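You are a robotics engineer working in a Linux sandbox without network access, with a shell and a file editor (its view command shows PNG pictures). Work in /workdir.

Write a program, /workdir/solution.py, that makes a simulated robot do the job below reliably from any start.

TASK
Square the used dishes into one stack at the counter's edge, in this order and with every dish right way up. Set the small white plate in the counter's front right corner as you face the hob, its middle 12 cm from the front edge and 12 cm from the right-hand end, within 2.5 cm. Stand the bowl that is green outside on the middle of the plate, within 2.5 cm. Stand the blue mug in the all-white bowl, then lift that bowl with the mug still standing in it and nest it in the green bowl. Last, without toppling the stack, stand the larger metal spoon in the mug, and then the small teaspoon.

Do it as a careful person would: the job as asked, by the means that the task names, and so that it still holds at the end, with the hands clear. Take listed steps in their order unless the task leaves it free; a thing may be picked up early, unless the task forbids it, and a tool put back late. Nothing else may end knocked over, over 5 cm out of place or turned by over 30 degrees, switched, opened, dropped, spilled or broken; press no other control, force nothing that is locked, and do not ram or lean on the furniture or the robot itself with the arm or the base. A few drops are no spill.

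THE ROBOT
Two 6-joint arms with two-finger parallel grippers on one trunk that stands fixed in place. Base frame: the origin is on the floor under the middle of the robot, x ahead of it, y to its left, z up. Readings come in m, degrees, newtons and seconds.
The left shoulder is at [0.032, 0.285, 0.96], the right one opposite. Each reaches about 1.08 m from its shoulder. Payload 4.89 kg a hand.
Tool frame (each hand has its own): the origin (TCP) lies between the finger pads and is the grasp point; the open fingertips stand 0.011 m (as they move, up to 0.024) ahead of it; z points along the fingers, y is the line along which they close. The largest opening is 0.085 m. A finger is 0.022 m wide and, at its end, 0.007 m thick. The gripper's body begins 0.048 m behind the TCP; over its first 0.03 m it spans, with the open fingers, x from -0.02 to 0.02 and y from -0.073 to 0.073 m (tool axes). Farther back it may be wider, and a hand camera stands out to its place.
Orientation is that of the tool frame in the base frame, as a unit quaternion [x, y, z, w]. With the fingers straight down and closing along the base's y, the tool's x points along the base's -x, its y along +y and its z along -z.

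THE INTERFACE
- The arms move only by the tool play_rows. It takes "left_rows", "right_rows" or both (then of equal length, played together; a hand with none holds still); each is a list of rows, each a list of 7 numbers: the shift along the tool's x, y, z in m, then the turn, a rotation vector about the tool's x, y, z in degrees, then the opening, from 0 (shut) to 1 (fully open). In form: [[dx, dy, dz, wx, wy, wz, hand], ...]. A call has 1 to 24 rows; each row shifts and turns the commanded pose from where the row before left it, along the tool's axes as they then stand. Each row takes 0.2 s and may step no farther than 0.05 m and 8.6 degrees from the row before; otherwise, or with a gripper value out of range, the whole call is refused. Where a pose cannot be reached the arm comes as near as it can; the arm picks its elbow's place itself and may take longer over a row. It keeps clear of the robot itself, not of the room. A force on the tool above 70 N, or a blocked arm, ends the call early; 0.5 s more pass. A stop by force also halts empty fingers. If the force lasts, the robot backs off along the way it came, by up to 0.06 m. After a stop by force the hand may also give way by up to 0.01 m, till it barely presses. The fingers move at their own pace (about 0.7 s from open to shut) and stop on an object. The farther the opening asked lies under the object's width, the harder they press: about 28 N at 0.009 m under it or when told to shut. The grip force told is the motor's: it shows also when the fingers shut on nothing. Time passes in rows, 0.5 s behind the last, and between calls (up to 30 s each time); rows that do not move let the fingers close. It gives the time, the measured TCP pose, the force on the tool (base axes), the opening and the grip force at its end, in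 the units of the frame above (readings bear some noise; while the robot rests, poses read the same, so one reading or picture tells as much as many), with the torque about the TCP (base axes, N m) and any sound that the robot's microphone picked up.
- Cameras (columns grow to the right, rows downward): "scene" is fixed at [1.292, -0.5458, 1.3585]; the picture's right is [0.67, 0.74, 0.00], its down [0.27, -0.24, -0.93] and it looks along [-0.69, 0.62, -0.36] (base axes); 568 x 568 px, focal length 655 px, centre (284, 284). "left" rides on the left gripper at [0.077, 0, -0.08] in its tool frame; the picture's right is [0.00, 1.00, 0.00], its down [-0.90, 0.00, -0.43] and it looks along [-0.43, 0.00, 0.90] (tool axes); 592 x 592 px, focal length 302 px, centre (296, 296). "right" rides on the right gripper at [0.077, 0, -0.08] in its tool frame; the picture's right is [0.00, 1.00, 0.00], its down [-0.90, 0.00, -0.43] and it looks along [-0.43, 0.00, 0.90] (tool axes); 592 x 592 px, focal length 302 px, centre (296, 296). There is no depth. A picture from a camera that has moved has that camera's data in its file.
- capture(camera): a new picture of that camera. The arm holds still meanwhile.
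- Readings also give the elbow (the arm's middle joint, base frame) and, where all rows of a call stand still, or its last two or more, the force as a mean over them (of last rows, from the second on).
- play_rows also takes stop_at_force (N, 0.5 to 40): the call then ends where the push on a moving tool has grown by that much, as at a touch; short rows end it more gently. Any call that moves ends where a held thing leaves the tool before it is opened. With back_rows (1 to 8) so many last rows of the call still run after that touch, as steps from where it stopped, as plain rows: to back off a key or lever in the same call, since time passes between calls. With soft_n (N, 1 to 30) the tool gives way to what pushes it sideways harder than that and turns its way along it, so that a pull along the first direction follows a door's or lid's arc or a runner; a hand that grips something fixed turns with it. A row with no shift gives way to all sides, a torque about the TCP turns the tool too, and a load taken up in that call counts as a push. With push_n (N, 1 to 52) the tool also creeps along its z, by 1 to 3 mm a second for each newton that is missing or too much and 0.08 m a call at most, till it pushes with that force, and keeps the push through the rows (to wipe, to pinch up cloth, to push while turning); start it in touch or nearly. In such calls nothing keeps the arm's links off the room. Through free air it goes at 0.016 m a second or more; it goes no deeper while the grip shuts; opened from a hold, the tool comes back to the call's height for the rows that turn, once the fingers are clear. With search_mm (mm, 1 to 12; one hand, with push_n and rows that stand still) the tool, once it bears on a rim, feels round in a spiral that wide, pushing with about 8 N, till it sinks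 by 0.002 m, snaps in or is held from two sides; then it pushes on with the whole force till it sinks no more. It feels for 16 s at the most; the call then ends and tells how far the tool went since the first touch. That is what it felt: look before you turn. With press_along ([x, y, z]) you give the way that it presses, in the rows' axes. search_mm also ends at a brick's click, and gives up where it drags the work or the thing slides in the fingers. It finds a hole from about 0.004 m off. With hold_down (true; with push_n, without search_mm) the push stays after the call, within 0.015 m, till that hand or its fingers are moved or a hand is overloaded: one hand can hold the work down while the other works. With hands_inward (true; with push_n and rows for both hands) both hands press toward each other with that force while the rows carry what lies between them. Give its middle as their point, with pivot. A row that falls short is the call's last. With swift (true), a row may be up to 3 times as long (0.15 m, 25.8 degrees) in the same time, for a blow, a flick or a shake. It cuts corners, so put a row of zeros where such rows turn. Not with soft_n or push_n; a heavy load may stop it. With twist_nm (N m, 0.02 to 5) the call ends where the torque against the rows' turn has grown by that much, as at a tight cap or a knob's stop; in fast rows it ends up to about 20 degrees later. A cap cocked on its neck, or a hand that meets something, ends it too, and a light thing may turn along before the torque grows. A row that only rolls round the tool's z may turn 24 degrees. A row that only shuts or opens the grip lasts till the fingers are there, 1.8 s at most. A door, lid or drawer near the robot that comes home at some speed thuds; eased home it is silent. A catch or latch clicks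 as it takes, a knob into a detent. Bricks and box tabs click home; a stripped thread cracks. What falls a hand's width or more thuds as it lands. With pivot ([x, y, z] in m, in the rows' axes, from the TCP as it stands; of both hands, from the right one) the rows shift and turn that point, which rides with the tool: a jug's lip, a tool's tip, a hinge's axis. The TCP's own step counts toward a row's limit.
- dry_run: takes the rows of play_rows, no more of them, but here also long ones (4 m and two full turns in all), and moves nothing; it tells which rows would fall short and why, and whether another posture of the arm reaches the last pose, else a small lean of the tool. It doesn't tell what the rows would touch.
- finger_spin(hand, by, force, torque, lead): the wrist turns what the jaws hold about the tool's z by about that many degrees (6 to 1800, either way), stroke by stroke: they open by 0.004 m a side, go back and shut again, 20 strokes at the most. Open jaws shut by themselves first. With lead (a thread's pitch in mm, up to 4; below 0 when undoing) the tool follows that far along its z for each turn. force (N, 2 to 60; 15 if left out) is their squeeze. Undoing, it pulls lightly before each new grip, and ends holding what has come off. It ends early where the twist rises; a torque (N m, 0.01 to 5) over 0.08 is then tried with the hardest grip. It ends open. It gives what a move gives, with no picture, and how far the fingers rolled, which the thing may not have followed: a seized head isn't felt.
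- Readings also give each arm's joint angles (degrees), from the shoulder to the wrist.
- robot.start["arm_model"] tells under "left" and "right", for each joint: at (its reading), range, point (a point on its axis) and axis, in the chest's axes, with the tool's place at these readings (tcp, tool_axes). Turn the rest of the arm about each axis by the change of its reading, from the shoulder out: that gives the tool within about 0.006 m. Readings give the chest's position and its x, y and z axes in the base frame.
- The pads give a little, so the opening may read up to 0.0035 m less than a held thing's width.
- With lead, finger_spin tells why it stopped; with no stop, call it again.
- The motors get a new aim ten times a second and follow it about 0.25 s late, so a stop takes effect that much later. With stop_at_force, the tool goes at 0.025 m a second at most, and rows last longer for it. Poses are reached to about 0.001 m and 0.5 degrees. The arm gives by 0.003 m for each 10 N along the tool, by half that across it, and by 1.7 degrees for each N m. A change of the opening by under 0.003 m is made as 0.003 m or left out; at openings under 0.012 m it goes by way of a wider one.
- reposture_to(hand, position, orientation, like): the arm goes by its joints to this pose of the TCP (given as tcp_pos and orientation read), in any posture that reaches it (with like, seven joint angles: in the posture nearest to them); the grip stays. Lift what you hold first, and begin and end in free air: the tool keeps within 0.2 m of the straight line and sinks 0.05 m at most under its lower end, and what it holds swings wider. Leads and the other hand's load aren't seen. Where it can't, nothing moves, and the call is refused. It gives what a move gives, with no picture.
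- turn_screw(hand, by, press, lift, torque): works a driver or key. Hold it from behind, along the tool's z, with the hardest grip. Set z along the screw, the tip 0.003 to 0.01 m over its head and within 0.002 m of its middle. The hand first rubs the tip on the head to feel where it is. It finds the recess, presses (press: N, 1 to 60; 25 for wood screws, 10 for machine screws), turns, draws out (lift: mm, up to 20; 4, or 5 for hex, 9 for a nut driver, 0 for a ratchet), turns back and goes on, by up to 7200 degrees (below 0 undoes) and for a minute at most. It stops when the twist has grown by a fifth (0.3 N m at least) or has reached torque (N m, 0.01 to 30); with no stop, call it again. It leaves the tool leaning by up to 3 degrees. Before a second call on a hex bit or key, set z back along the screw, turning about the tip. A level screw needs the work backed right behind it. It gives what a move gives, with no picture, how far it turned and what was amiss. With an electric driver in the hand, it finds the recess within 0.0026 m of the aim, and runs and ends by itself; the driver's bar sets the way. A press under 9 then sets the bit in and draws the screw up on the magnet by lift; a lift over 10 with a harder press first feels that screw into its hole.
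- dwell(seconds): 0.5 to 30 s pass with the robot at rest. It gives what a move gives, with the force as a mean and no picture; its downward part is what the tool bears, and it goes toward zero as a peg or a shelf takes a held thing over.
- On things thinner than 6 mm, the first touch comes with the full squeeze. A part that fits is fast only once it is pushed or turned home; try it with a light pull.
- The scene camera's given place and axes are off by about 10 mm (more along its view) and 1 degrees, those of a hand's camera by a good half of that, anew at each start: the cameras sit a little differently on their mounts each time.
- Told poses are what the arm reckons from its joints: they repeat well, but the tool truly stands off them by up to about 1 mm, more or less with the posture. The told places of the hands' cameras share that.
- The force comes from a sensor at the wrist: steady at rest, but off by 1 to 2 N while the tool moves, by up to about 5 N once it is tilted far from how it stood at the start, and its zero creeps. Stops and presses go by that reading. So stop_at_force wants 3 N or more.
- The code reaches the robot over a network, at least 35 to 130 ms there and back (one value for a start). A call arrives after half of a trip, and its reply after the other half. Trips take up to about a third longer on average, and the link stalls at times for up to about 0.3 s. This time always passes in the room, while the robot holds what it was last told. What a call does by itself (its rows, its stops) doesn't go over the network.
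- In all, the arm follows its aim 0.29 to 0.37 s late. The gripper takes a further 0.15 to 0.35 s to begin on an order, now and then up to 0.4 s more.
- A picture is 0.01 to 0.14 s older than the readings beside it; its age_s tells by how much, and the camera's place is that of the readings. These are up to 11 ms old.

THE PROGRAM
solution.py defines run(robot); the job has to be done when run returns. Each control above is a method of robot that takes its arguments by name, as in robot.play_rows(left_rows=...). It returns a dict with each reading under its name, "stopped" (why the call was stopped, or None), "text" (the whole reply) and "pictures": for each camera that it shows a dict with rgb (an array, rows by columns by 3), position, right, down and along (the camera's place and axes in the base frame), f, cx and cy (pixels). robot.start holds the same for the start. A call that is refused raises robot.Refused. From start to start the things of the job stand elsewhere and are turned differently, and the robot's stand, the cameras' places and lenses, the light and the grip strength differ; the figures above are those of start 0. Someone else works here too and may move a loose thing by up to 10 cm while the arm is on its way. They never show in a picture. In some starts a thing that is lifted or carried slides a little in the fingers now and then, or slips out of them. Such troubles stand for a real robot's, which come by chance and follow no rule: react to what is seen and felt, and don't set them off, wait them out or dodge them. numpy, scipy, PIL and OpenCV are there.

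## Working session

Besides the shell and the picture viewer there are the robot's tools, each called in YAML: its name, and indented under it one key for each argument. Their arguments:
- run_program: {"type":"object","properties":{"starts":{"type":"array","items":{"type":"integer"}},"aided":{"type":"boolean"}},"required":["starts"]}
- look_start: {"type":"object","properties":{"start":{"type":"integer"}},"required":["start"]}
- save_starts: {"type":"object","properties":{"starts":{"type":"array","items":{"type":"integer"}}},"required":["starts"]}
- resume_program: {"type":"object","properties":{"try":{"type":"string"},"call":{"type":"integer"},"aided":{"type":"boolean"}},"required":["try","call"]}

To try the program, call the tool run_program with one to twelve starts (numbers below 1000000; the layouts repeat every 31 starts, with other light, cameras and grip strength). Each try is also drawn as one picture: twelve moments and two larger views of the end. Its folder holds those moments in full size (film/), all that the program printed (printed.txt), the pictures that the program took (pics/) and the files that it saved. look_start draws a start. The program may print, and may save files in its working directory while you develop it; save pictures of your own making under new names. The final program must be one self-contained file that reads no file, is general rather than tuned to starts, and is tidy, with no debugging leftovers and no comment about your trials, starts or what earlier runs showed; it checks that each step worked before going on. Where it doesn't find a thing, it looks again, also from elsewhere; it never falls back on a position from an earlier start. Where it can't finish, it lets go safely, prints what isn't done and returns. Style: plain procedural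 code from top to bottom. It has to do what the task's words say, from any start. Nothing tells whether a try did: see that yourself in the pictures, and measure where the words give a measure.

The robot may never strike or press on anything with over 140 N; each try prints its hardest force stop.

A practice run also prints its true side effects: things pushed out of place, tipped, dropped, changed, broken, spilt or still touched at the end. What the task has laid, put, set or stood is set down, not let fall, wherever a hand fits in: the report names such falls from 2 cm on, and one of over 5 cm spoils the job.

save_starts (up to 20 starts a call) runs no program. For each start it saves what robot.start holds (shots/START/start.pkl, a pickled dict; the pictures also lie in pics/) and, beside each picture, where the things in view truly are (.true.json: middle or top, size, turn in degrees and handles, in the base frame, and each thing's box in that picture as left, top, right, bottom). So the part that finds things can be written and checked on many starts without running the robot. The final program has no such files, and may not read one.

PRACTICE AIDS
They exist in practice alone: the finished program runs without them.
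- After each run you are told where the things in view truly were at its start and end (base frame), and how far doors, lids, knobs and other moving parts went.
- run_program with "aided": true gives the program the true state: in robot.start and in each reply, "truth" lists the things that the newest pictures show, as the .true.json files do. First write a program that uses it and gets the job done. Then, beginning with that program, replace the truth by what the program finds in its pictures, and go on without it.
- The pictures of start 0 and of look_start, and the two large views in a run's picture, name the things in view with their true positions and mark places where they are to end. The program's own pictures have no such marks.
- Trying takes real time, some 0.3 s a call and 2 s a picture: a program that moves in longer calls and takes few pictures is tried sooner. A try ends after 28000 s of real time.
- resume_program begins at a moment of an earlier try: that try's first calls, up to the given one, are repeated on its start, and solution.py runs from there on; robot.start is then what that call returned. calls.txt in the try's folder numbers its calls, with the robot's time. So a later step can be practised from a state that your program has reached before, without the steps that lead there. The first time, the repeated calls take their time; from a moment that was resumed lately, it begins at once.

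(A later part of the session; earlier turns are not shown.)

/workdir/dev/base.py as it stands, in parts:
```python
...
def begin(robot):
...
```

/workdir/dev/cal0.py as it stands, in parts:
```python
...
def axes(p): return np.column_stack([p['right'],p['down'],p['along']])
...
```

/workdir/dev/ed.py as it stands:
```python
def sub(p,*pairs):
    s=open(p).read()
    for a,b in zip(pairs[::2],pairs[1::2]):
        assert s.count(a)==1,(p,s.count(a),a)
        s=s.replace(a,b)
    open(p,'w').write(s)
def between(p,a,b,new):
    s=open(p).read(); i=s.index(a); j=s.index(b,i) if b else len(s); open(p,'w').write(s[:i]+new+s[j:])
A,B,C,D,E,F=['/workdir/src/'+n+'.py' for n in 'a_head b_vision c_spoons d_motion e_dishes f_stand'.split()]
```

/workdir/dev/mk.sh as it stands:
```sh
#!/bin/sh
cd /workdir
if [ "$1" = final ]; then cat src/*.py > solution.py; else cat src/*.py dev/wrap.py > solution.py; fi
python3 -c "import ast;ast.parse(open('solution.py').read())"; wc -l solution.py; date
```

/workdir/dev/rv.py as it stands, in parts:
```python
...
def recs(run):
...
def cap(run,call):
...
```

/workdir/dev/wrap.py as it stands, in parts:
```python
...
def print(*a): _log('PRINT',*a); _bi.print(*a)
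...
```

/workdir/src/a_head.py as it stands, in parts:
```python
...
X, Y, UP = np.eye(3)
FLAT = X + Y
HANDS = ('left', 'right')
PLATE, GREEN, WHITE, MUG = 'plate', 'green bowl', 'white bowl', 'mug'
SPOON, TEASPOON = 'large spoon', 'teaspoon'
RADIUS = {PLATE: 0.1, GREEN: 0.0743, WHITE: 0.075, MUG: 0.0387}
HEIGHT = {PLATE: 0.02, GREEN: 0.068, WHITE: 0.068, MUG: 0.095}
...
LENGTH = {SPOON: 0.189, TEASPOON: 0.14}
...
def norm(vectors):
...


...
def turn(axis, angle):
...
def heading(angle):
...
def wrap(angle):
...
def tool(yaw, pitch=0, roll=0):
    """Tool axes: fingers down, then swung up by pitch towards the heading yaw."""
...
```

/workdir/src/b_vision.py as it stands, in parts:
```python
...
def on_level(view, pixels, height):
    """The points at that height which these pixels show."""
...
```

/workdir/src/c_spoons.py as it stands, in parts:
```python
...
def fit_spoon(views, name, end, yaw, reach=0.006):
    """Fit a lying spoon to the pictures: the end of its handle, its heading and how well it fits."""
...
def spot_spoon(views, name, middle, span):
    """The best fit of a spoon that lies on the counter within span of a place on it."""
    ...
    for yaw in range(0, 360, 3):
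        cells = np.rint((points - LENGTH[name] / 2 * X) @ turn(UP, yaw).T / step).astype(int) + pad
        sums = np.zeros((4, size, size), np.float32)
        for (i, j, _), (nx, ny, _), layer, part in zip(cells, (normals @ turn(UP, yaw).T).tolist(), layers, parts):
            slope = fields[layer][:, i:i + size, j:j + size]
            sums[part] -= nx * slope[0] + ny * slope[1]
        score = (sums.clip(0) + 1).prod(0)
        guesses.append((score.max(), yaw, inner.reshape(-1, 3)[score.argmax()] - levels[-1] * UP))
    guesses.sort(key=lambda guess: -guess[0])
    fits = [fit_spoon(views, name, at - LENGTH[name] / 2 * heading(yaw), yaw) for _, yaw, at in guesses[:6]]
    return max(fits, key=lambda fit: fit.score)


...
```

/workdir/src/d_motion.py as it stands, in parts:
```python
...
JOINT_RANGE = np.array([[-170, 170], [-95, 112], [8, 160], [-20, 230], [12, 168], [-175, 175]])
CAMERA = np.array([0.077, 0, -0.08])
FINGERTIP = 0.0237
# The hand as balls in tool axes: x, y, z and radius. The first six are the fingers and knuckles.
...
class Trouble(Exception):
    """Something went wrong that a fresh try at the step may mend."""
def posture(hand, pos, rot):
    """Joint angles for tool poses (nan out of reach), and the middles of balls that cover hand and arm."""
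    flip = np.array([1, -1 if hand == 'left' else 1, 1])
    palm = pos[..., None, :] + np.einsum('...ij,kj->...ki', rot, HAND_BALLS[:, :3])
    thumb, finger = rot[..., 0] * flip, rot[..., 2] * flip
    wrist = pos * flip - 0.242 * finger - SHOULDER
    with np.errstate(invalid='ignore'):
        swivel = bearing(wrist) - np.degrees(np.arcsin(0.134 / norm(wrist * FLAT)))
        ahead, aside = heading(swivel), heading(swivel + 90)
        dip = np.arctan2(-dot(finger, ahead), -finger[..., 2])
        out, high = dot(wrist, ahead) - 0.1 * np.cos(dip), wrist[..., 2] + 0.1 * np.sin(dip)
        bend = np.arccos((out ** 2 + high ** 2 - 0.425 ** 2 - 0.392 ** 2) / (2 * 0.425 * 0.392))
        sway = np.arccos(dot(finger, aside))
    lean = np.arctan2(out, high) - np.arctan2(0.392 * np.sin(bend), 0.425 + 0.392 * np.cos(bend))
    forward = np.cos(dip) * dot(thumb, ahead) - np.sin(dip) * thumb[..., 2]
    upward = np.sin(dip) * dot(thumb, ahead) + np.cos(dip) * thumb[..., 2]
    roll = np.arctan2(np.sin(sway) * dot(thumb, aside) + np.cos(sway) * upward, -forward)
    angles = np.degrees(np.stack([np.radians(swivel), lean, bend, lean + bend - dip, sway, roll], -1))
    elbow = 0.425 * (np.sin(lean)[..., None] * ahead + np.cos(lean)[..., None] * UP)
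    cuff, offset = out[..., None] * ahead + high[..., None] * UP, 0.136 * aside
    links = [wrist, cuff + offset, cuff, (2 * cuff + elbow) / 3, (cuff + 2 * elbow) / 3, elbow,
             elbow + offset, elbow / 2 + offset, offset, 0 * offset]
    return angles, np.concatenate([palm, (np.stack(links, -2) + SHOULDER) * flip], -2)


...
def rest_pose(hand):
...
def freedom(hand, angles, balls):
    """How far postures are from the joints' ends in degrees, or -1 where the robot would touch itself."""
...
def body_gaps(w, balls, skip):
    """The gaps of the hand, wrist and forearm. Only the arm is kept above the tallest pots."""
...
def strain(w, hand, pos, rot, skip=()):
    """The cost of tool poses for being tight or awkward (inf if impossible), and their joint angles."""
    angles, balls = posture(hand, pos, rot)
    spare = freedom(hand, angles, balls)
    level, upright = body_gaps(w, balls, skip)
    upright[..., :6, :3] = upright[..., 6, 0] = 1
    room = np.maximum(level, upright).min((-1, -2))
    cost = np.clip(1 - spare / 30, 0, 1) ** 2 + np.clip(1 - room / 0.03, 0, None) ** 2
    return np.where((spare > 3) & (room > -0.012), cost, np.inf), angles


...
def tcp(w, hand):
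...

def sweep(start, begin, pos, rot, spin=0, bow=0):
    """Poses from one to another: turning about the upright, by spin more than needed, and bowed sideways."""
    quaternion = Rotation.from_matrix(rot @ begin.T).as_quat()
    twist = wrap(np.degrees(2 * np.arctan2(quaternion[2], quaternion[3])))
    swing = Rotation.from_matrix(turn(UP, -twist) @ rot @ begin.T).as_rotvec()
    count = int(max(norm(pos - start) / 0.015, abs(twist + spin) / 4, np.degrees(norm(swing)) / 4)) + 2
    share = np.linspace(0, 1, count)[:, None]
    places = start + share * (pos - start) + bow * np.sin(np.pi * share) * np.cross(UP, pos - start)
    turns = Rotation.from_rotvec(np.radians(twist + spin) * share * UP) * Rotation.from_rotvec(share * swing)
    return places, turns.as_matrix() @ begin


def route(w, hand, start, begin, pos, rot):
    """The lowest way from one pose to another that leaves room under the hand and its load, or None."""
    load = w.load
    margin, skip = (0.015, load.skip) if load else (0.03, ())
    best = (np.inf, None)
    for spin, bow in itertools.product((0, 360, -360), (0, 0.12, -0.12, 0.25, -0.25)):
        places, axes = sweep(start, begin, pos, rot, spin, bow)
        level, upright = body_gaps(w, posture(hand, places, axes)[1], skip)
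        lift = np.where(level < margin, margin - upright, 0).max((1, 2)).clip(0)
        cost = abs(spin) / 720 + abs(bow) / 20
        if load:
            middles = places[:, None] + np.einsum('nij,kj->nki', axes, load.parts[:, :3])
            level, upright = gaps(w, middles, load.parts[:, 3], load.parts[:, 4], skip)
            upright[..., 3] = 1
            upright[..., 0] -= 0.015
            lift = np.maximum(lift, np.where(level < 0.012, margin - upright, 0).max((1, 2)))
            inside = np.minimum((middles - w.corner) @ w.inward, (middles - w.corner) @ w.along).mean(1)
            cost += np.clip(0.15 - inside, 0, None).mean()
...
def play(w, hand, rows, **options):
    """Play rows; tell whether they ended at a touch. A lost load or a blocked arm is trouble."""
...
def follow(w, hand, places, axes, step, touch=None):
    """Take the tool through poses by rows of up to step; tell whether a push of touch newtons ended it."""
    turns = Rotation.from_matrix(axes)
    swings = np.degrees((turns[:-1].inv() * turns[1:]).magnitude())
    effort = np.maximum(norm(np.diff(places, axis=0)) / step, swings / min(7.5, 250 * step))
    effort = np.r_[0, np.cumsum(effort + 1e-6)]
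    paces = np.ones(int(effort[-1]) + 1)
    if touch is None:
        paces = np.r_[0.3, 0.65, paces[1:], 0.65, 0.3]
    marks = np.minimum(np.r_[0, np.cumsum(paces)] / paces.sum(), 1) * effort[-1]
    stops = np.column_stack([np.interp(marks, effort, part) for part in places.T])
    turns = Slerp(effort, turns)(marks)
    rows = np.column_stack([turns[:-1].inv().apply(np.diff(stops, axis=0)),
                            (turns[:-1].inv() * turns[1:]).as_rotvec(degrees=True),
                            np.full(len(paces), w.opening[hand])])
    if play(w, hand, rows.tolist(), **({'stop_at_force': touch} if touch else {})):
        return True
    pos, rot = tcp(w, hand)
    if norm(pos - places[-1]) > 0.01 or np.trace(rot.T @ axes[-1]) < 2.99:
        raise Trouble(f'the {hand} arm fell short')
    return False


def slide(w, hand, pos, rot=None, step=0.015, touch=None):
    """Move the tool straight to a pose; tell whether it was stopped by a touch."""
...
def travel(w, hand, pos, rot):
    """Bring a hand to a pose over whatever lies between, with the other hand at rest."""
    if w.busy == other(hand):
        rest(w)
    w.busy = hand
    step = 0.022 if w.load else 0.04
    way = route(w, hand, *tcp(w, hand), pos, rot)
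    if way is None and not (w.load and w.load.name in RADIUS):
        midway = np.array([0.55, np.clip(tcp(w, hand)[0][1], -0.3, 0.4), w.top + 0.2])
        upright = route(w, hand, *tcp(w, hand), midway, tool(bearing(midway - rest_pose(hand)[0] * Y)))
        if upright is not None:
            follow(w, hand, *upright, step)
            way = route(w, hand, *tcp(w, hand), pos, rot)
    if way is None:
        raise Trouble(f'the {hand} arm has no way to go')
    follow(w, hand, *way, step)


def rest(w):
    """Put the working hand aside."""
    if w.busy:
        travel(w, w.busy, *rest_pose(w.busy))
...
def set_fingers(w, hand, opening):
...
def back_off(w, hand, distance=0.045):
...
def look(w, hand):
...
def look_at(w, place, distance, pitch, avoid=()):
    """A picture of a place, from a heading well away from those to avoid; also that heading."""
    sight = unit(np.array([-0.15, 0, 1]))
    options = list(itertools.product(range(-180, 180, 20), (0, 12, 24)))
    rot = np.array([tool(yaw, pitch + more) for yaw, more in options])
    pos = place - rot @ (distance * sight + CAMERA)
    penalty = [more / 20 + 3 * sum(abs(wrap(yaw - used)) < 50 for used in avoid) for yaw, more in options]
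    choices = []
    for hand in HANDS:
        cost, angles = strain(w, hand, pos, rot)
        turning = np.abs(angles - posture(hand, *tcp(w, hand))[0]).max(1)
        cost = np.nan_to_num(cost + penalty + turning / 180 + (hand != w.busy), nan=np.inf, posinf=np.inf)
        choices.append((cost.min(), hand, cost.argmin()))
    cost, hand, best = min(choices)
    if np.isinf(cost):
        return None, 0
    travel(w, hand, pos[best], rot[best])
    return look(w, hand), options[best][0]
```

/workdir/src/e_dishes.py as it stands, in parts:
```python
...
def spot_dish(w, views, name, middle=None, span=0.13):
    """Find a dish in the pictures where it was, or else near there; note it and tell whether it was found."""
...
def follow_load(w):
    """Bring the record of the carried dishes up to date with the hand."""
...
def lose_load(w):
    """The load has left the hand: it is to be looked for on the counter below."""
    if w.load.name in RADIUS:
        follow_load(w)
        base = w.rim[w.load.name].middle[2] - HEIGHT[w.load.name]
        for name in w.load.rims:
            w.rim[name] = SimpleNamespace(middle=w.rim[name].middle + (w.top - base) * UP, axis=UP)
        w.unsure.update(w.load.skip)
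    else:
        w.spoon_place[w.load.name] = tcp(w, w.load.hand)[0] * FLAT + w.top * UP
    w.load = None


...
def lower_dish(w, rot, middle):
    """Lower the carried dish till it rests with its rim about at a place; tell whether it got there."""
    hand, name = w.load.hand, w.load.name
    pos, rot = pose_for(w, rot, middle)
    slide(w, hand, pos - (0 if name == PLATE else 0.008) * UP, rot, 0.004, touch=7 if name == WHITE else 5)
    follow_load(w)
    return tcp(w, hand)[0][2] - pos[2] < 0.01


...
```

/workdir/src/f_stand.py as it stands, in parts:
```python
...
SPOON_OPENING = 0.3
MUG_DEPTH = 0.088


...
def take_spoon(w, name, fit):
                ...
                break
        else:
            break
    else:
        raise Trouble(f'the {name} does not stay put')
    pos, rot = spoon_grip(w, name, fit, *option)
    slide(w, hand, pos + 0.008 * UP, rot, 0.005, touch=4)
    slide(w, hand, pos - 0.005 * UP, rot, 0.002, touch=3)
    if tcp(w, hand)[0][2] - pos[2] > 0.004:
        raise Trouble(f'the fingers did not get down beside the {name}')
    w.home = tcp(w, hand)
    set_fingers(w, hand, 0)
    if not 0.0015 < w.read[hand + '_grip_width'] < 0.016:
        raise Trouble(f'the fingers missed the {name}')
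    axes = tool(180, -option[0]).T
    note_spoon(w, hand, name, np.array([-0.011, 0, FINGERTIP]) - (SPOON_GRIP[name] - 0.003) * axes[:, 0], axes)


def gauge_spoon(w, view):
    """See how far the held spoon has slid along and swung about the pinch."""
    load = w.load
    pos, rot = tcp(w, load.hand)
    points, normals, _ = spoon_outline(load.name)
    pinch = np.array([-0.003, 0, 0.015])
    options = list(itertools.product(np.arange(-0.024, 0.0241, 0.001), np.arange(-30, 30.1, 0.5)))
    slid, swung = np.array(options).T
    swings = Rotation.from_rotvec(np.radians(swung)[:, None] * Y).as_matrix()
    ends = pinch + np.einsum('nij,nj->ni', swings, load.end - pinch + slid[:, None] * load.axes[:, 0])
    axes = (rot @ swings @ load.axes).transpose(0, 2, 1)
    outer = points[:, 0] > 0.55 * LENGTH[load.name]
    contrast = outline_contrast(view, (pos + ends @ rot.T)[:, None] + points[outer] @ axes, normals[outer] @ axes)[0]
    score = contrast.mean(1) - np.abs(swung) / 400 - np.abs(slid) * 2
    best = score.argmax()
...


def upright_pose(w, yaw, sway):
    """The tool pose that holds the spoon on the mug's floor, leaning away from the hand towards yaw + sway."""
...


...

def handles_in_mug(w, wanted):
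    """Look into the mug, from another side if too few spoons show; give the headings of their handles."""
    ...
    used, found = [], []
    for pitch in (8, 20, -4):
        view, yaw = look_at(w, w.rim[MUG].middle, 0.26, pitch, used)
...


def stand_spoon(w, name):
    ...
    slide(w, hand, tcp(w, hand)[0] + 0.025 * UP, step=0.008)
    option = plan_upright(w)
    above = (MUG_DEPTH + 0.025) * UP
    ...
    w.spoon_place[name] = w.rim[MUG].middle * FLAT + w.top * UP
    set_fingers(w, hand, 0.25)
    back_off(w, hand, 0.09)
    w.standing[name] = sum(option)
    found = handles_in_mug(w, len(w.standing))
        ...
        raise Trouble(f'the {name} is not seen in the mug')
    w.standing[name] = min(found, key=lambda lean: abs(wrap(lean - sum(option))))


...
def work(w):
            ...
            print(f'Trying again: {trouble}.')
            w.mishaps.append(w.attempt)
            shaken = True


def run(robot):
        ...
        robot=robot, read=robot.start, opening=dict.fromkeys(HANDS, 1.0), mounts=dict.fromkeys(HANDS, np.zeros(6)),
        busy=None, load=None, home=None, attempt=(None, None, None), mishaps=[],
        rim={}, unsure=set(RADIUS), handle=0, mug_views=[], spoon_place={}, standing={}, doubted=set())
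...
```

```bash
cd /workdir && cp -r src /tmp/src_bak1 && cat > /tmp/e1.py <<'EOF'
exec(open('/workdir/dev/ed.py').read())
# reach, fell short
sub(D,'''    spare = freedom(hand, angles, balls)
    level, upright = body_gaps(w, balls, skip)
''','''    spare = np.minimum(freedom(hand, angles, balls), angles[..., 2] - LEAST_BEND)
    level, upright = body_gaps(w, balls, skip)
''',
'''CAMERA = np.array''','''LEAST_BEND = 17
CAMERA = np.array''',
'''    if play(w, hand, rows.tolist(), **({'stop_at_force': touch} if touch else {})):
        return True
    pos, rot = tcp(w, hand)
    if norm(pos - places[-1]) > 0.01 or np.trace(rot.T @ axes[-1]) < 2.99:
        raise Trouble(f'the {hand} arm fell short')
    return False
''','''    return play(w, hand, rows.tolist(), **({'stop_at_force': touch} if touch else {}))
''',
'''    follow(w, hand, *way, step)


def rest''','''    follow(w, hand, *way, step)
    if norm(tcp(w, hand)[0] - pos) > 0.015 or np.trace(tcp(w, hand)[1].T @ rot) < 2.98:
        raise Trouble(f'the {hand} arm fell short')


def rest''',
'more / 20 + 3 * sum','more / 10 + 3 * sum')
sub(E,'''    return tcp(w, hand)[0][2] - pos[2] < 0.01
''','''    off = tcp(w, hand)[0] - pos
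    return off[2] < 0.01 and norm(off * FLAT) < 0.008
''',
'''        w.spoon_place[w.load.name] = tcp(w, w.load.hand)[0] * FLAT + w.top * UP
    w.load = None
''','''        w.spoon_place[w.load.name] = tcp(w, w.load.hand)[0] * FLAT + w.top * UP
    w.load = w.attempt = None
''')
sub(F,'''            w.mishaps.append(w.attempt)
            shaken = True
''','''            w.mishaps += [w.attempt] if w.attempt else []
            w.attempt, shaken = None, True
''','attempt=(None, None, None)','attempt=None',
'''    if tcp(w, hand)[0][2] - pos[2] > 0.004:
''','''    off = tcp(w, hand)[0] - pos
    if off[2] > 0.004 or norm(off * FLAT) > 0.004:
''')
between(F,'def upright_pose','def handles_in_mug','''def upright_pose(w, yaw, aside=0):
    """The tool pose that holds the spoon on the mug's floor, leaning away from the hand towards yaw.

    A first spoon is set near the middle, a second one near the wall, aside degrees round from yaw.
    """
    shaft = w.load.tip - PINCH
    out, lean = (0.017, 7) if w.standing else (-0.01, 12)
    mug = w.rim[MUG]
    rot = turn(np.cross(UP, heading(yaw)), lean) @ tool(yaw, np.degrees(np.arctan2(shaft[0], shaft[2])))
    rot = Rotation.from_rotvec(np.cross(UP, mug.axis)).as_matrix() @ rot
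    return mug.middle - MUG_DEPTH * mug.axis + out * heading(yaw + aside) - rot @ w.load.tip, rot


def plan_upright(w):
    """The heading from which to bring the held spoon to the mug: clear of its handle and of a spoon in it."""
    hand = w.load.hand
    yaws = np.arange(-180, 180, 10)
    pos, rot = (np.array(part) for part in zip(*(upright_pose(w, yaw) for yaw in yaws)))
    stations = (pos + (MUG_DEPTH + 0.025) * UP, pos - 0.08 * rot[..., 2])
    cost = strain(w, hand, pos, rot, RADIUS)[0] + sum(strain(w, hand, at, rot, RADIUS)[0] for at in stations) / 2
    cost += 3 * (np.abs(wrap(yaws + 180 - w.handle)) < 45) + np.abs(wrap(yaws - w.handle)) / 360
    for lean in w.standing.values():
        cost += np.clip(np.abs(np.abs(wrap(yaws - lean)) - 57) / 25, 0, 3) ** 2
    for yaw in yaws[np.argsort(cost)][:np.isfinite(cost).sum()]:
        pos, rot = upright_pose(w, yaw)
        if route(w, hand, *tcp(w, hand), pos + (MUG_DEPTH + 0.025) * UP, rot) is not None:
            return yaw
    raise Trouble('the mug is out of reach')


def insert_spoon(w, yaw):
    """Lower the held spoon along the mug's axis to its floor; where it catches, try a little further round."""
    hand = w.load.hand
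    pos, rot = upright_pose(w, yaw)
    travel(w, hand, pos + (MUG_DEPTH + 0.025) * UP, rot)
    for aside, slack in ((0, 0.015), (25, 0.02), (-25, 0.025), (0, 0.035)):
        view = look(w, hand)
        gauge_spoon(w, view)
        spot_dish(w, [view], MUG, span=0)
        pos, rot = upright_pose(w, yaw, aside)
        axis = w.rim[MUG].axis
        mouth = pos + (MUG_DEPTH + 0.02) * axis
        slide(w, hand, mouth, rot, 0.008)
        if not slide(w, hand, pos + 0.05 * axis, rot, 0.005, touch=3):
            slide(w, hand, pos - 0.008 * axis, rot, 0.003, touch=3)
        if norm(tcp(w, hand)[0] - pos) < slack:
            return
        slide(w, hand, mouth, rot, 0.008)
    raise Trouble(f'the {w.load.name} does not go into the mug')


''')
between(F,'    option = plan_upright(w)','    w.load = None\n    w.spoon_place[name] = w.rim[MUG]','''    yaw = plan_upright(w)
    insert_spoon(w, yaw)
''')
sub(F,'w.standing[name] = sum(option)','w.standing[name] = yaw','abs(wrap(lean - sum(option)))','abs(wrap(lean - yaw))',
'''    set_fingers(w, hand, 0.25)
    back_off(w, hand, 0.09)''','''    set_fingers(w, hand, 0.22)
    back_off(w, hand, 0.09)''',
'for pitch in (8, 20, -4):','for pitch in (-8, 0, -14):',
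'''    pinch = np.array([-0.003, 0, 0.015])
''','',
"ends = pinch + np.einsum('nij,nj->ni', swings, load.end - pinch + slid","ends = PINCH + np.einsum('nij,nj->ni', swings, load.end - PINCH + slid",
'MUG_DEPTH = 0.088\n','''# Where the fingers pinch a spoon's handle, in tool axes.
PINCH = np.array([-0.003, 0, 0.015])
MUG_DEPTH = 0.088
''')
# spoon search
sub(C,'''    guesses.sort(key=lambda guess: -guess[0])
    fits = [fit_spoon(views, name, at - LENGTH[name] / 2 * heading(yaw), yaw) for _, yaw, at in guesses[:6]]
    return max(fits, key=lambda fit: fit.score)
''','''    fits = []
    while guesses and len(fits) < 8:
        _, yaw, at = max(guesses, key=lambda guess: guess[0])
        fits.append(fit_spoon(views, name, at - LENGTH[name] / 2 * heading(yaw), yaw))
        guesses = [guess for guess in guesses if abs(wrap(guess[1] - yaw)) > 10]
    return max(fits, key=lambda fit: fit.score)
''')
EOF
python3 /tmp/e1.py && sh dev/mk.sh && grep -n "spoon\b" runs/018_start4/log.txt | head -50 | cut -c1-200
```

```text
1443 solution.py
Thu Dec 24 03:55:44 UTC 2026
83:[88] spoon large spoon True score 0.75 [605.8 482.  910.9] yaw 178 [1.3 0.1] T(yaw 178 tilt 0)
84:[90] spoon large spoon True score 0.71 [605.3 482.1 910.9] yaw 178 [0.8 0.3] T(yaw 178 tilt 0)
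85:[90] PLAN large spoon ('left', (35, 0))
86:[92] spoon large spoon True score 0.74 [606.1 483.1 910.9] yaw 179 [1.6 0.3] T(yaw 178 tilt 0)
87:[94] spoon large spoon True score 0.75 [605.5 482.9 910.9] yaw 179 [1.1 0.3] T(yaw 178 tilt 0)
95:[99] PRINT Trying again: the large spoon slipped out of the fingers.
97:[103] MOVED spoon [510. 485. 919.] -> [653. 130. 919.] tilt 0
99:[103] spoon large spoon True score 0.78 [735.3  82.3 910.9] yaw 150 [ 0.7 -0. ] T(yaw 150 tilt 0)
101:[105] spoon large spoon True score 0.74 [734.1  82.5 910.9] yaw 149 [-0.3  0.5] T(yaw 150 tilt 0)
102:[105] PLAN large spoon ('left', (25, 0))
104:[107] spoon large spoon True score 0.74 [735.7  83.3 910.9] yaw 150 [0.7 0.4] T(yaw 150 tilt 0)
106:[109] spoon large spoon True score 0.77 [735.6  83.2 910.9] yaw 150 [0.7 0.4] T(yaw 150 tilt 0)
115:[116] gauge large spoon tip [100.5  -0.   61.5] mid [13.3 -0.  24.8] true [13.5 -0.8 25.6] T(yaw 146 tilt 80)
121:[123] MOVED spoon [ 524. -276. 1166.] -> [ 540. -288. 1036.] tilt 51
127:[125] spoon teaspoon False score 0.44 [815.6 320.8 910.9] yaw 176 [279.8  20. ] T(yaw 13 tilt 0)
128:[127] spoon teaspoon False score 0.41 [684.  397.4 910.9] yaw 98 [208.7 160.8] T(yaw 13 tilt 0)
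130:[129] spoon teaspoon True score 0.48 [816.2 326.5 910.9] yaw -176 [280.3  16.2] T(yaw 13 tilt 0)
132:[131] spoon teaspoon False score 0.40 [819.5 325.2 910.9] yaw -178  
133:[133] spoon teaspoon False score 0.39 [752.3 997.8 910.9] yaw -97  
135:[135] spoon teaspoon True score 0.47 [843.4 318.8 910.9] yaw 173  
136:[137] spoon teaspoon False score 0.42 [873.2 320.9 910.9] yaw 177  
138:[139] spoon teaspoon False score 0.45 [930.1 655.  910.9] yaw -158 [399.3 322.6] T(yaw 13 tilt 0)
140:[141] spoon teaspoon False score 0.40 [797.4 208.3 910.9] yaw -95 [ 326.  -167.5] T(yaw 13 tilt 0)
141:[143] spoon teaspoon False score 0.43 [818.4 822.5 910.9] yaw -42  
143:[146] spoon teaspoon False score 0.37 [461.9  26.3 910.9] yaw -73  
145:[148] spoon teaspoon False score 0.40 [879.9 219.8 910.9] yaw -74  
146:[150] spoon teaspoon False score 0.43 [ 463.2 -406.   910.9] yaw 107  
149:[154] spoon teaspoon False score 0.38 [1007.8 -286.7  910.9] yaw 96  
150:[154] PRINT Trying again: the teaspoon is nowhere to be seen.
153:[159] spoon teaspoon True score 0.73 [398.4 290.1 910.9] yaw 13 [0.5 0.1] T(yaw 13 tilt 0)
155:[161] spoon teaspoon True score 0.74 [398.7 289.5 910.9] yaw 13 [ 0.8 -0.4] T(yaw 13 tilt 0)
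156:[161] PLAN teaspoon ('right', (35, 0))
157:[165] spoon teaspoon True score 0.71 [396.9 289.4 910.9] yaw 14 [-1.1 -0. ] T(yaw 13 tilt 0)
158:[167] spoon teaspoon True score 0.73 [396.4 289.4 910.9] yaw 14 [-1.5 -0.2] T(yaw 13 tilt 0)
168:[175] gauge teaspoon tip [66.7 -0.  71.1] mid [ 9.5 -0.  30.7] true [11.6 -0.  31.7] T(yaw 69 tilt 78)
174:[182] MOVED teaspoon [ 516. -281. 1137.] -> [ 515. -277. 1020.] tilt 60
```

```bash
cd /workdir && cat dev/rv.py && cat > /tmp/t1.py <<'EOF'
exec(open('/workdir/dev/rv.py').read())
import time
for run in ['018_start4','018_start1','018_start2','018_start5','018_start7']:
  for r in recs(run):
    w,view,T=cap(run,r['call'])
    if r['read'][r['hand']+'_grip_width']<0.08 or r['call']<60: continue
    for n,tn in ((SPOON,'spoon'),(TEASPOON,'teaspoon')):
        t=T.get(tn)
        if not t or t['centre'][2]>0.93: continue
        c=np.array(t['centre']); 
        place=on_level(view,np.array([[view.centre[0],view.centre[1]-0.3*view.f]]),w.top)[0]
        if np.abs(c-place)[:2].max()>0.18: continue
        t0=time.time(); f=spot_spoon([view],n,place,0.2)
        e=(f.end+LENGTH[n]/2*heading(f.yaw)-c)[:2]*1000
        print(run,r['call'],n,'%.2f'%f.score,e,'%.0f'%wrap(f.yaw-t['yaw']),'BAD' if norm(e)>5 else '','%.1fs'%(time.time()-t0))
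EOF
python3 /tmp/t1.py
```

```text
"""usage: helper to load captures of a run"""
import glob,pickle,sys,os,cv2,numpy as np
from types import SimpleNamespace
src=''.join(open(f).read() for f in sorted(glob.glob('/workdir/src/*.py')))
exec(src)
np.set_printoptions(precision=1,suppress=True,linewidth=200)
NAMES={PLATE:'side plate',GREEN:'scrap bowl',WHITE:'cereal bowl',MUG:'mug',SPOON:'spoon',TEASPOON:'teaspoon'}
_c={}
def recs(run):
    if run not in _c:
        d=glob.glob(f'/workdir/runs/{run}*')[0]
        R=pickle.load(open(d+'/rec.pkl','rb'))
        fs=sorted(f for f in glob.glob(d+'/pics/*.png') if not os.path.basename(f).startswith('000_'))
        for r,f in zip(R[::-1],fs[::-1]): r['file']=f
        _c[run]={r['call']:r for r in R}
    return _c[run]
def cap(run,call):
    r=recs(run)[call]
    pic=dict(r['pic']); pic['rgb']=cv2.imread(r['file'])[...,::-1]
    w=SimpleNamespace(**pickle.loads(pickle.dumps(r['w']))); w.read=r['read']; w.mug_views=[]
    v=make_view(r['hand'],pic,r['read'][r['hand']+'_grip_width']); remount(v,w.mounts[r['hand']]); v.raw=pic['rgb']
    return w,v,r['truth']
def canvas(v,mask=True):
    im=np.ascontiguousarray(v.raw[...,::-1]).copy()
    if mask: im[v.free<0.5]=(im[v.free<0.5]*0.6+np.array([60,0,60])).astype(np.uint8)
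    return im
def dots(im,px,col=(0,0,255),r=1):
    for p in px.reshape(-1,2):
        if np.all(np.abs(p)<3000): cv2.circle(im,(int(round(p[0])),int(round(p[1]))),r,col,-1)
def draw_rim(im,v,rim,name,col=(0,0,255)):
    P=np.r_[rim.middle,np.cross(UP,rim.axis)[:2]]; dots(im,project(v,placed(white_outline(v,name,P),P)),col)
def save(ims,out='/workdir/v/a.jpg',cols=2,size=592):
    ims=[cv2.resize(i,(size,size),interpolation=cv2.INTER_AREA) for i in ims]
    while len(ims)%cols: ims.append(np.zeros_like(ims[0]))
    cv2.imwrite(out,np.vstack([np.hstack(ims[i:i+cols]) for i in range(0,len(ims),cols)]))Traceback (most recent call last):
  File "/tmp/t1.py", line 5, in <module>
    w,view,T=cap(run,r['call'])
                     ~^^^^^^^^
TypeError: 'int' object is not subscriptable
```

```bash
cd /workdir && sed -i 's/for r in recs(run):/for r in recs(run).values():/' /tmp/t1.py && python3 /tmp/t1.py
```

```text
018_start4 88 large spoon 0.75 [1.3 0.2] 0  1.0s
018_start4 88 teaspoon 0.74 [1.  0.7] 0  0.8s
018_start4 90 large spoon 0.71 [0.9 0.3] 0  0.7s
018_start4 103 large spoon 0.77 [0.7 0.1] -0  0.9s
018_start4 105 large spoon 0.74 [-0.3  0.6] -1  0.7s
018_start4 125 teaspoon 0.70 [0.6 0.2] 0  0.6s
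018_start4 129 teaspoon 0.45 [92.9 18.3] 176 BAD 0.6s
018_start4 159 teaspoon 0.73 [0.7 0.3] 0  0.7s
018_start4 161 teaspoon 0.74 [ 1.2 -0.3] 0  0.7s
018_start1 84 large spoon 0.64 [ 0.2 -0.2] -0  0.6s
018_start1 84 teaspoon 0.75 [0.4 0.3] -0  0.6s
018_start1 86 large spoon 0.69 [0.7 0.1] -0  0.6s
018_start1 86 teaspoon 0.68 [-0.  1.] -1  0.6s
018_start1 106 teaspoon 0.76 [0.2 0.2] -1  0.6s
018_start1 108 teaspoon 0.76 [0.4 0.4] -0  0.7s
018_start2 214 large spoon 0.48 [-2.2 -3.8] 1  0.6s
018_start2 214 teaspoon 0.69 [-1.7 -0.3] -0  0.6s
018_start2 216 large spoon 0.65 [-0.7  2.7] -0  0.6s
018_start2 216 teaspoon 0.72 [-1.5 -1. ] -1  0.7s
018_start2 237 teaspoon 0.69 [-1.6 -0.5] -0  0.6s
018_start2 239 teaspoon 0.71 [-1.2 -1. ] 0  0.7s
018_start2 245 teaspoon 0.73 [-1.4 -0.2] -1  0.6s
018_start2 247 teaspoon 0.70 [-1.  -0.1] -1  0.7s
018_start2 260 teaspoon 0.74 [-1.   0.1] -1  0.6s
018_start2 262 teaspoon 0.72 [-0.8 -0.6] -1  0.7s
018_start2 275 teaspoon 0.70 [-1.   0.1] -2  0.9s
018_start2 277 teaspoon 0.67 [-0.9 -0.5] -2  0.9s
018_start5 93 large spoon 0.57 [-0.5  0.3] -2  0.7s
018_start5 93 teaspoon 0.60 [ 0.3 -0. ] 1  0.7s
018_start5 95 large spoon 0.66 [0.5 0. ] -1  0.6s
018_start5 118 teaspoon 0.61 [0.4 0.5] 1  0.6s
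018_start5 120 teaspoon 0.71 [0.5 0.3] 0  0.6s
018_start5 152 teaspoon 0.66 [0.1 1. ] 0  0.6s
018_start5 154 teaspoon 0.68 [-0.5  1.2] 0  0.6s
018_start7 85 large spoon 0.82 [0.6 0.2] 1  0.6s
018_start7 85 teaspoon 0.63 [0.4 0.6] 0  0.6s
018_start7 87 large spoon 0.78 [0.3 0.5] 1  0.6s
018_start7 107 teaspoon 0.64 [ 0.5 -0.4] -1  0.6s
018_start7 109 teaspoon 0.65 [0.9 0.1] 0  0.6s
```

```bash
cd /workdir && cat > dev/kin.py <<'EOF'
"""kinematic dry test of the planning logic on random layouts"""
import glob,sys,numpy as np,time
src=''.join(open(f).read() for f in sorted(glob.glob('/workdir/src/*.py')))
exec(src)
np.set_printoptions(precision=3,suppress=True,linewidth=200)
LOG=[]
def print(*a): LOG.append(' '.join(map(str,a)))
import builtins
class R:
    class Refused(Exception): pass
    def __init__(s):
        s.p={'left':rest_pose('left'),'right':rest_pose('right')}; s.o={'left':1.0,'right':1.0}; s.rows=0; s.bad=0
        s.start=s.read()
    def read(s):
        r={'stopped':None}
        for h in HANDS:
            r[h+'_tcp_pos']=s.p[h][0].copy(); r[h+'_orientation']=Rotation.from_matrix(s.p[h][1]).as_quat(); r[h+'_grip_width']=max(0.006,s.o[h]*0.085)
        return r
    def play_rows(s,**k):
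        h='left' if 'left_rows' in k else 'right'
        p,r=s.p[h]
        for row in k[h+'_rows']:
            assert norm(np.array(row[:3]))<=0.05 and norm(np.array(row[3:6]))<=8.6
            p=p+r@row[:3]; r=r@Rotation.from_rotvec(row[3:6],degrees=True).as_matrix(); s.o[h]=row[6]; s.rows+=1
            a,b=posture(h,p,r)
            if not freedom(h,a,b)>0: s.bad+=1
        s.p[h]=(p,r); return s.read()
G=SimpleNamespace()
def layout(rng):
    U=rng.uniform
    while True:
        ex=rng.choice([.35,.4,.45]); ey=rng.choice([-.35,-.4,-.45])
        P={PLATE:np.array([U(ex+.09,ex+.17),U(-.17,0)]),GREEN:np.array([U(ex+.27,ex+.32),U(.09,.27)]),WHITE:np.array([U(ex+.06,ex+.18),U(.11,.35)]),
           MUG:np.array([U(ex+.27,ex+.52),U(ey+.05,-.19)]),SPOON:np.array([U(ex+.05,ex+.23),U(.45,.67)]),TEASPOON:np.array([U(ex+.02,ex+.27),U(.28,.53)])}
        if rng.random()<0.7:
            n=rng.choice(list(P)); P[n]=P[n]+U(.05,.1)*heading(U(0,360))[:2]
        Rr={**RADIUS,SPOON:0.07,TEASPOON:0.05}
        if all(norm(P[a]-P[b])>Rr[a]+Rr[b]+0.015 for a,b in itertools.combinations(P,2)) and all(P[n][0]>ex+0.03 and P[n][1]>ey+0.04 for n in P) and norm(P[MUG]-[ex+.12,ey+.12])>0.16: break
    G.corner=np.array([ex,ey,.91]); G.rim={n:np.r_[P[n],.91+HEIGHT[n]] for n in RADIUS}; G.handle=U(0,360)
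    G.sp={n:(np.r_[P[n],.91],U(-180,180)) for n in LENGTH}
def survey(w):
    G.w=w; w.top=.91; w.corner=G.corner; w.inward=X; w.along=Y; w.handle=G.handle
    for n in RADIUS: w.rim[n]=SimpleNamespace(middle=G.rim[n].copy(),axis=UP)
    w.unsure.clear(); return True
def look(w,hand): return SimpleNamespace(hand=hand,pose=tcp(w,hand))
def spot_dish(w,views,name,*a,**k):
    w.rim[name]=SimpleNamespace(middle=G.rim[name].copy(),axis=UP); w.unsure.discard(name); return True
def gauge_load(w,v): follow_load(w)
def gauge_spoon(w,v): pass
_lg=let_go
def let_go(w,way,opening):
    follow_load(w)
    for n in w.load.skip: G.rim[n]=w.rim[n].middle+(0 if n==PLATE else 0.008)*UP
    _lg(w,way,opening)
def _fit(name):
    m,y=G.sp[name]; return SimpleNamespace(end=m-LENGTH[name]/2*heading(y),yaw=y,score=0.7)
def spot_spoon(views,name,middle,span):
    f=_fit(name)
    if np.abs(G.sp[name][0]-middle)[:2].max()>span*0.8: f.score=0.2
    return f
def fit_spoon(views,name,*a): return _fit(name)
def is_spoon(w,views,name,fit,least): return fit.score>least
def spoon_handles(view,m): return list(G.w.standing.values())
_is=insert_spoon
def insert_spoon(w,yaw):
    # a spoon may slip out on the way
    if G.rng.random()<0.3:
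        pos,rot=upright_pose(w,yaw); way=route(w,w.load.hand,*tcp(w,w.load.hand),pos+0.113*UP,rot)
        k=G.rng.integers(3,len(way[0]))
        if min(norm((way[0][k]-w.rim[PLATE].middle)[:2]),1)>0.2 and way[0][k][0]>G.corner[0]+0.03:
            follow(w,w.load.hand,way[0][:k+1],way[1][:k+1],0.022)
            G.sp[w.load.name]=(way[0][k]*FLAT+.91*UP,G.rng.uniform(-180,180)); lose_load(w); raise Trouble('slip')
    G.yaws.append((w.load.hand,int(wrap(yaw-w.handle)),int(yaw))); _is(w,yaw)
_pd=plan_dish
def plan_dish(w,n):
    p=_pd(w,n); G.plans.append(n[0]+':'+p.hand[0]+'%d'%p.spin); return p
if __name__=='__main__':
  for seed in range(int(sys.argv[1]),int(sys.argv[2])):
    G.rng=np.random.default_rng(seed); layout(G.rng); LOG.clear(); G.yaws=[]; G.plans=[]; r=R(); t0=time.time(); L={k:v[:2].copy() for k,v in G.rim.items()}
    run(r)
    msg=[l for l in LOG if 'slip' not in l and 'stands in' not in l]
    if msg or r.bad or len(sys.argv)>3: builtins.print(seed,'rows',r.rows,'bad',r.bad,'%.0fs'%(time.time()-t0),G.plans[:7],G.yaws,sorted(set(msg)),len(msg),(L,G.corner[:2],G.sp) if msg else '',flush=True)
EOF
(python3 dev/kin.py 0 12 v > /tmp/k1.txt 2>&1 &) ; python3 dev/kin.py 12 24 v > /tmp/k2.txt 2>&1; sleep 5; cat /tmp/k1.txt /tmp/k2.txt | cut -c1-700
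```

```text
0 rows 937 bad 0 2s ['p:r0', 'g:r0', 'm:r0', 'w:r0'] [('left', 0, -100), ('left', 60, -40)] [] 0 
1 rows 843 bad 0 2s ['p:r0', 'g:r0', 'm:r0', 'w:r0'] [('left', -31, 10), ('left', -91, -50)] [] 0 
2 rows 953 bad 0 2s ['p:r0', 'g:r0', 'm:r0', 'w:r0'] [('left', -2, -80), ('left', 57, -20)] [] 0 
3 rows 914 bad 0 2s ['p:l-15', 'g:l0', 'm:r0', 'w:r0'] [('left', 16, -110), ('left', 76, -50)] [] 0 
4 rows 892 bad 0 2s ['p:r0', 'g:r0', 'm:r0', 'w:r0'] [('left', -78, -10), ('left', -128, -60)] [] 0 
5 rows 912 bad 0 2s ['p:l-15', 'g:l0', 'm:r0', 'w:r0'] [('left', -3, -40), ('left', -63, -100)] [] 0 
6 rows 943 bad 0 2s ['p:l-15', 'g:l0', 'm:r0', 'w:r0'] [('left', 77, -120), ('right', 127, -70)] [] 0 
7 rows 853 bad 0 2s ['p:r0', 'g:r0', 'm:r0', 'w:r0'] [('left', 99, -130), ('left', 129, -100)] [] 0 
8 rows 922 bad 0 2s ['p:l-15', 'g:l0', 'm:r0', 'w:r0'] [('left', -128, -10), ('left', 131, -110)] [] 0 
9 rows 894 bad 0 2s ['p:r0', 'g:r0', 'm:r0', 'w:r0'] [('left', 5, -80), ('left', 65, -20)] [] 0 
10 rows 999 bad 0 2s ['p:r0', 'g:r0', 'm:r0', 'w:r0'] [('left', 2, -60), ('left', 52, -10)] [] 0 
11 rows 948 bad 0 2s ['p:r0', 'g:r0', 'm:r0', 'w:r0'] [('left', -2, -40), ('left', -62, -100)] [] 0 
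12 rows 853 bad 0 2s ['p:r0', 'g:r0', 'm:r0', 'w:r0'] [('left', -119, 0), ('left', -179, -60)] ['Trying again: the left arm has no way to go.'] 1 ({'plate': array([ 0.568, -0.105]), 'green bowl': array([0.679, 0.064]), 'white bowl': array([0.461, 0.158]), 'mug': array([ 0.821, -0.309])}, array([ 0.4, -0.4]), {'large spoon': (array([0.601, 0.659, 0.91 ]), -108.37456666054591), 'teaspoon': (array([0.451, 0.482, 0.91 ]), -86.5657111647329)})
13 rows 827 bad 0 2s ['p:r0', 'g:r0', 'm:r0', 'w:r0'] [('left', 0, -90), ('left', 59, -30)] [] 0 
14 rows 910 bad 0 2s ['p:r0', 'g:r0', 'm:r0', 'w:r0'] [('left', 106, -110), ('left', 126, -90)] [] 0 
15 rows 977 bad 0 2s ['p:r0', 'g:r0', 'm:r0', 'w:r0'] [('left', -16, -10), ('left', -76, -70)] [] 0 
16 rows 895 bad 0 2s ['p:r0', 'g:r0', 'm:r0', 'w:r0'] [('left', 19, -90), ('left', 79, -30)] [] 0 
17 rows 897 bad 0 2s ['p:r0', 'g:r0', 'm:r0', 'w:r0'] [('left', -26, -30), ('left', -86, -90)] [] 0 
18 rows 906 bad 0 2s ['p:l0', 'g:l0', 'm:r0', 'w:r0'] [('left', 0, -100), ('left', 60, -40)] [] 0 
19 rows 993 bad 0 2s ['p:r0', 'g:r0', 'm:r0', 'w:r0'] [('left', 90, -110), ('left', 130, -70)] [] 0 
20 rows 862 bad 0 2s ['p:l0', 'g:l0', 'm:r0', 'w:r0'] [('left', -1, 0), ('left', -61, -60)] ['Trying again: the left arm has no way to go.'] 1 ({'plate': array([ 0.577, -0.149]), 'green bowl': array([0.781, 0.08 ]), 'white bowl': array([0.519, 0.134]), 'mug': array([ 0.967, -0.224])}, array([ 0.45, -0.35]), {'large spoon': (array([0.581, 0.591, 0.91 ]), -61.18007612490091), 'teaspoon': (array([0.538, 0.355, 0.91 ]), -147.9287316200535)})
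21 rows 877 bad 0 2s ['p:l0', 'g:l0', 'm:r0', 'w:r0'] [('left', -57, 10), ('right', 2, 70)] ['Trying again: the left arm has no way to go.'] 1 ({'plate': array([ 0.616, -0.112]), 'green bowl': array([0.742, 0.208]), 'white bowl': array([0.563, 0.11 ]), 'mug': array([ 0.785, -0.248])}, array([ 0.45, -0.35]), {'large spoon': (array([0.637, 0.583, 0.91 ]), 80.5604631084559), 'teaspoon': (array([0.578, 0.328, 0.91 ]), -0.9330478700983349)})
22 rows 953 bad 0 2s ['p:r0', 'g:r0', 'm:r0', 'w:r0'] [('left', -67, 0), ('left', -127, -60)] ['Trying again: the left arm has no way to go.'] 1 ({'plate': array([ 0.501, -0.091]), 'green bowl': array([0.703, 0.121]), 'white bowl': array([0.52 , 0.211]), 'mug': array([ 0.705, -0.224])}, array([ 0.4, -0.4]), {'large spoon': (array([0.558, 0.63 , 0.91 ]), 46.26930419283508), 'teaspoon': (array([ 0.593, -0.088,  0.91 ]), -106.96959720375234)})
23 rows 846 bad 0 2s ['p:r0', 'g:r0', 'm:r0', 'w:r0'] [('left', 40, -130), ('left', 100, -70)] [] 0 
```

```bash
cd /workdir && cat > /tmp/e2.py <<'EOF'
exec(open('/workdir/dev/ed.py').read())
sub(F,'''    cost += 3 * (np.abs(wrap(yaws + 180 - w.handle)) < 45) + np.abs(wrap(yaws - w.handle)) / 360
    for lean in w.standing.values():
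        cost += np.clip(np.abs(np.abs(wrap(yaws - lean)) - 57) / 25, 0, 3) ** 2
''','''    second = cost + 2 * (np.abs(wrap(yaws + 180 - w.handle)) < 40)
    if w.standing:
        cost = second + np.clip(np.abs(np.abs(wrap(yaws - w.standing[SPOON])) - 60) / 20, 0, 3) ** 2
    else:
        cost += np.minimum(np.roll(second, 6), np.roll(second, -6)).clip(0, 5) + np.abs(wrap(yaws - w.handle)) / 360
''',
'''    """The heading from which to bring the held spoon to the mug: clear of its handle and of a spoon in it."""''',
'''    """The heading in which to bring the held spoon to the mug.

    The second spoon goes in 60 degrees round from the first, and the hand, being lower, shuns the mug's handle.
    """''')
EOF
python3 /tmp/e2.py; cat > /tmp/t2.py <<'EOF'
import sys
sys.argv=['x']
__name__='k'
exec(open('/workdir/dev/kin.py').read())
import traceback
_tr=travel
def travel(w,hand,pos,rot):
    try: _tr(w,hand,pos,rot)
    except Trouble as e:
        p,r=tcp(w,hand); builtins.print(e,[f.name for f in traceback.extract_stack()][-4:-1],hand,'\n from',p,r[:,2],posture(hand,p,r)[0],'\n to',pos,rot[:,2],posture(hand,pos,rot)[0]); raise
for seed in (12,20,21,22):
    G.rng=np.random.default_rng(seed); layout(G.rng); LOG.clear(); G.yaws=[]; G.plans=[]; r=R(); run(r)
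EOF
python3 /tmp/t2.py
```

```text
the left arm has no way to go ['stand_spoon', 'handles_in_mug', 'look_at'] left 
 from [ 0.504 -0.23   1.141] [ 0.683  0.    -0.73 ] [ 55.911  30.792  67.093 125.558 124.459  47.175] 
 to [ 0.532 -0.176  1.22 ] [ 0.07  -0.121 -0.99 ] [ 40.6    36.066  32.616  76.233  87.35  160.775]
the left arm has no way to go ['stand_spoon', 'handles_in_mug', 'look_at'] left 
 from [ 0.508 -0.246  1.141] [ 0.673  0.119 -0.73 ] [ 57.389  36.66   55.83  112.275 129.102  60.301] 
 to [ 0.536 -0.182  1.22 ] [ 0.07  -0.121 -0.99 ] [ 40.743  37.792  29.679  75.029  87.369 160.917]
the left arm has no way to go ['stand_spoon', 'handles_in_mug', 'look_at'] left 
 from [ 0.458 -0.286  1.141] [ 0.683 -0.    -0.73 ] [ 61.402  35.829  58.222 118.177 126.86   53.255] 
 to [ 0.486 -0.232  1.22 ] [ 0.07  -0.121 -0.99 ] [ 46.312  40.82   24.442  73.037  88.113 166.44 ]
```

```bash
cd /workdir && cat > /tmp/e3.py <<'EOF'
exec(open('/workdir/dev/ed.py').read())
sub(D,'''def sweep(start, begin, pos, rot, spin=0, bow=0):
    """Poses from one to another: turning about the upright, by spin more than needed, and bowed sideways."""
''','''def sweep(start, begin, pos, rot, spin=0, bow=0, lever=0):
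    """Poses from one to another, turning about the upright by spin more than needed.

    The point that lies lever behind the TCP goes straight, or bowed sideways.
    """
''',
'''    places = start + share * (pos - start) + bow * np.sin(np.pi * share) * np.cross(UP, pos - start)
    turns = Rotation.from_rotvec(np.radians(twist + spin) * share * UP) * Rotation.from_rotvec(share * swing)
    return places, turns.as_matrix() @ begin
''','''    turns = Rotation.from_rotvec(np.radians(twist + spin) * share * UP) * Rotation.from_rotvec(share * swing)
    axes = turns.as_matrix() @ begin
    first, last = start - lever * begin[:, 2], pos - lever * rot[:, 2]
    pivots = first + share * (last - first) + bow * np.sin(np.pi * share) * np.cross(UP, last - first)
    return pivots + lever * axes[..., 2], axes
''',
'''    for spin, bow in itertools.product((0, 360, -360), (0, 0.12, -0.12, 0.25, -0.25)):
        places, axes = sweep(start, begin, pos, rot, spin, bow)
''','''    for spin, bow, lever in itertools.product((0, 360, -360), (0, 0.12, -0.12, 0.25, -0.25), (0, WRIST)):
        places, axes = sweep(start, begin, pos, rot, spin, bow, lever)
''',
'cost = abs(spin) / 720 + abs(bow) / 20','cost = abs(spin) / 720 + abs(bow) / 20 + lever / 5',
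'pos * flip - 0.242 * finger','pos * flip - WRIST * finger',
'FINGERTIP = 0.0237','FINGERTIP, WRIST = 0.0237, 0.242')
EOF
python3 /tmp/e3.py; (python3 dev/kin.py 0 70 > /tmp/k1.txt 2>&1 &) ; python3 dev/kin.py 70 140 > /tmp/k2.txt 2>&1; sleep 15; cat /tmp/k1.txt /tmp/k2.txt | cut -c1-620
```

```text
27 rows 1032 bad 6 4s ['p:r0', 'g:r0', 'm:r0', 'w:l0'] [('right', 1, 110), ('left', -98, 10)] [] 0 
29 rows 896 bad 3 3s ['p:r0', 'g:r0', 'm:r0', 'w:r0'] [('left', -51, -10), ('left', -111, -70)] [] 0 
76 rows 870 bad 4 3s ['p:l-15', 'g:l0', 'm:r0', 'w:r0'] [('left', 4, -100), ('left', 64, -40)] [] 0 
108 rows 901 bad 3 3s ['p:r0', 'g:r0', 'm:r0', 'w:r0'] [('left', -150, -70), ('left', -90, -10)] [] 0 
```

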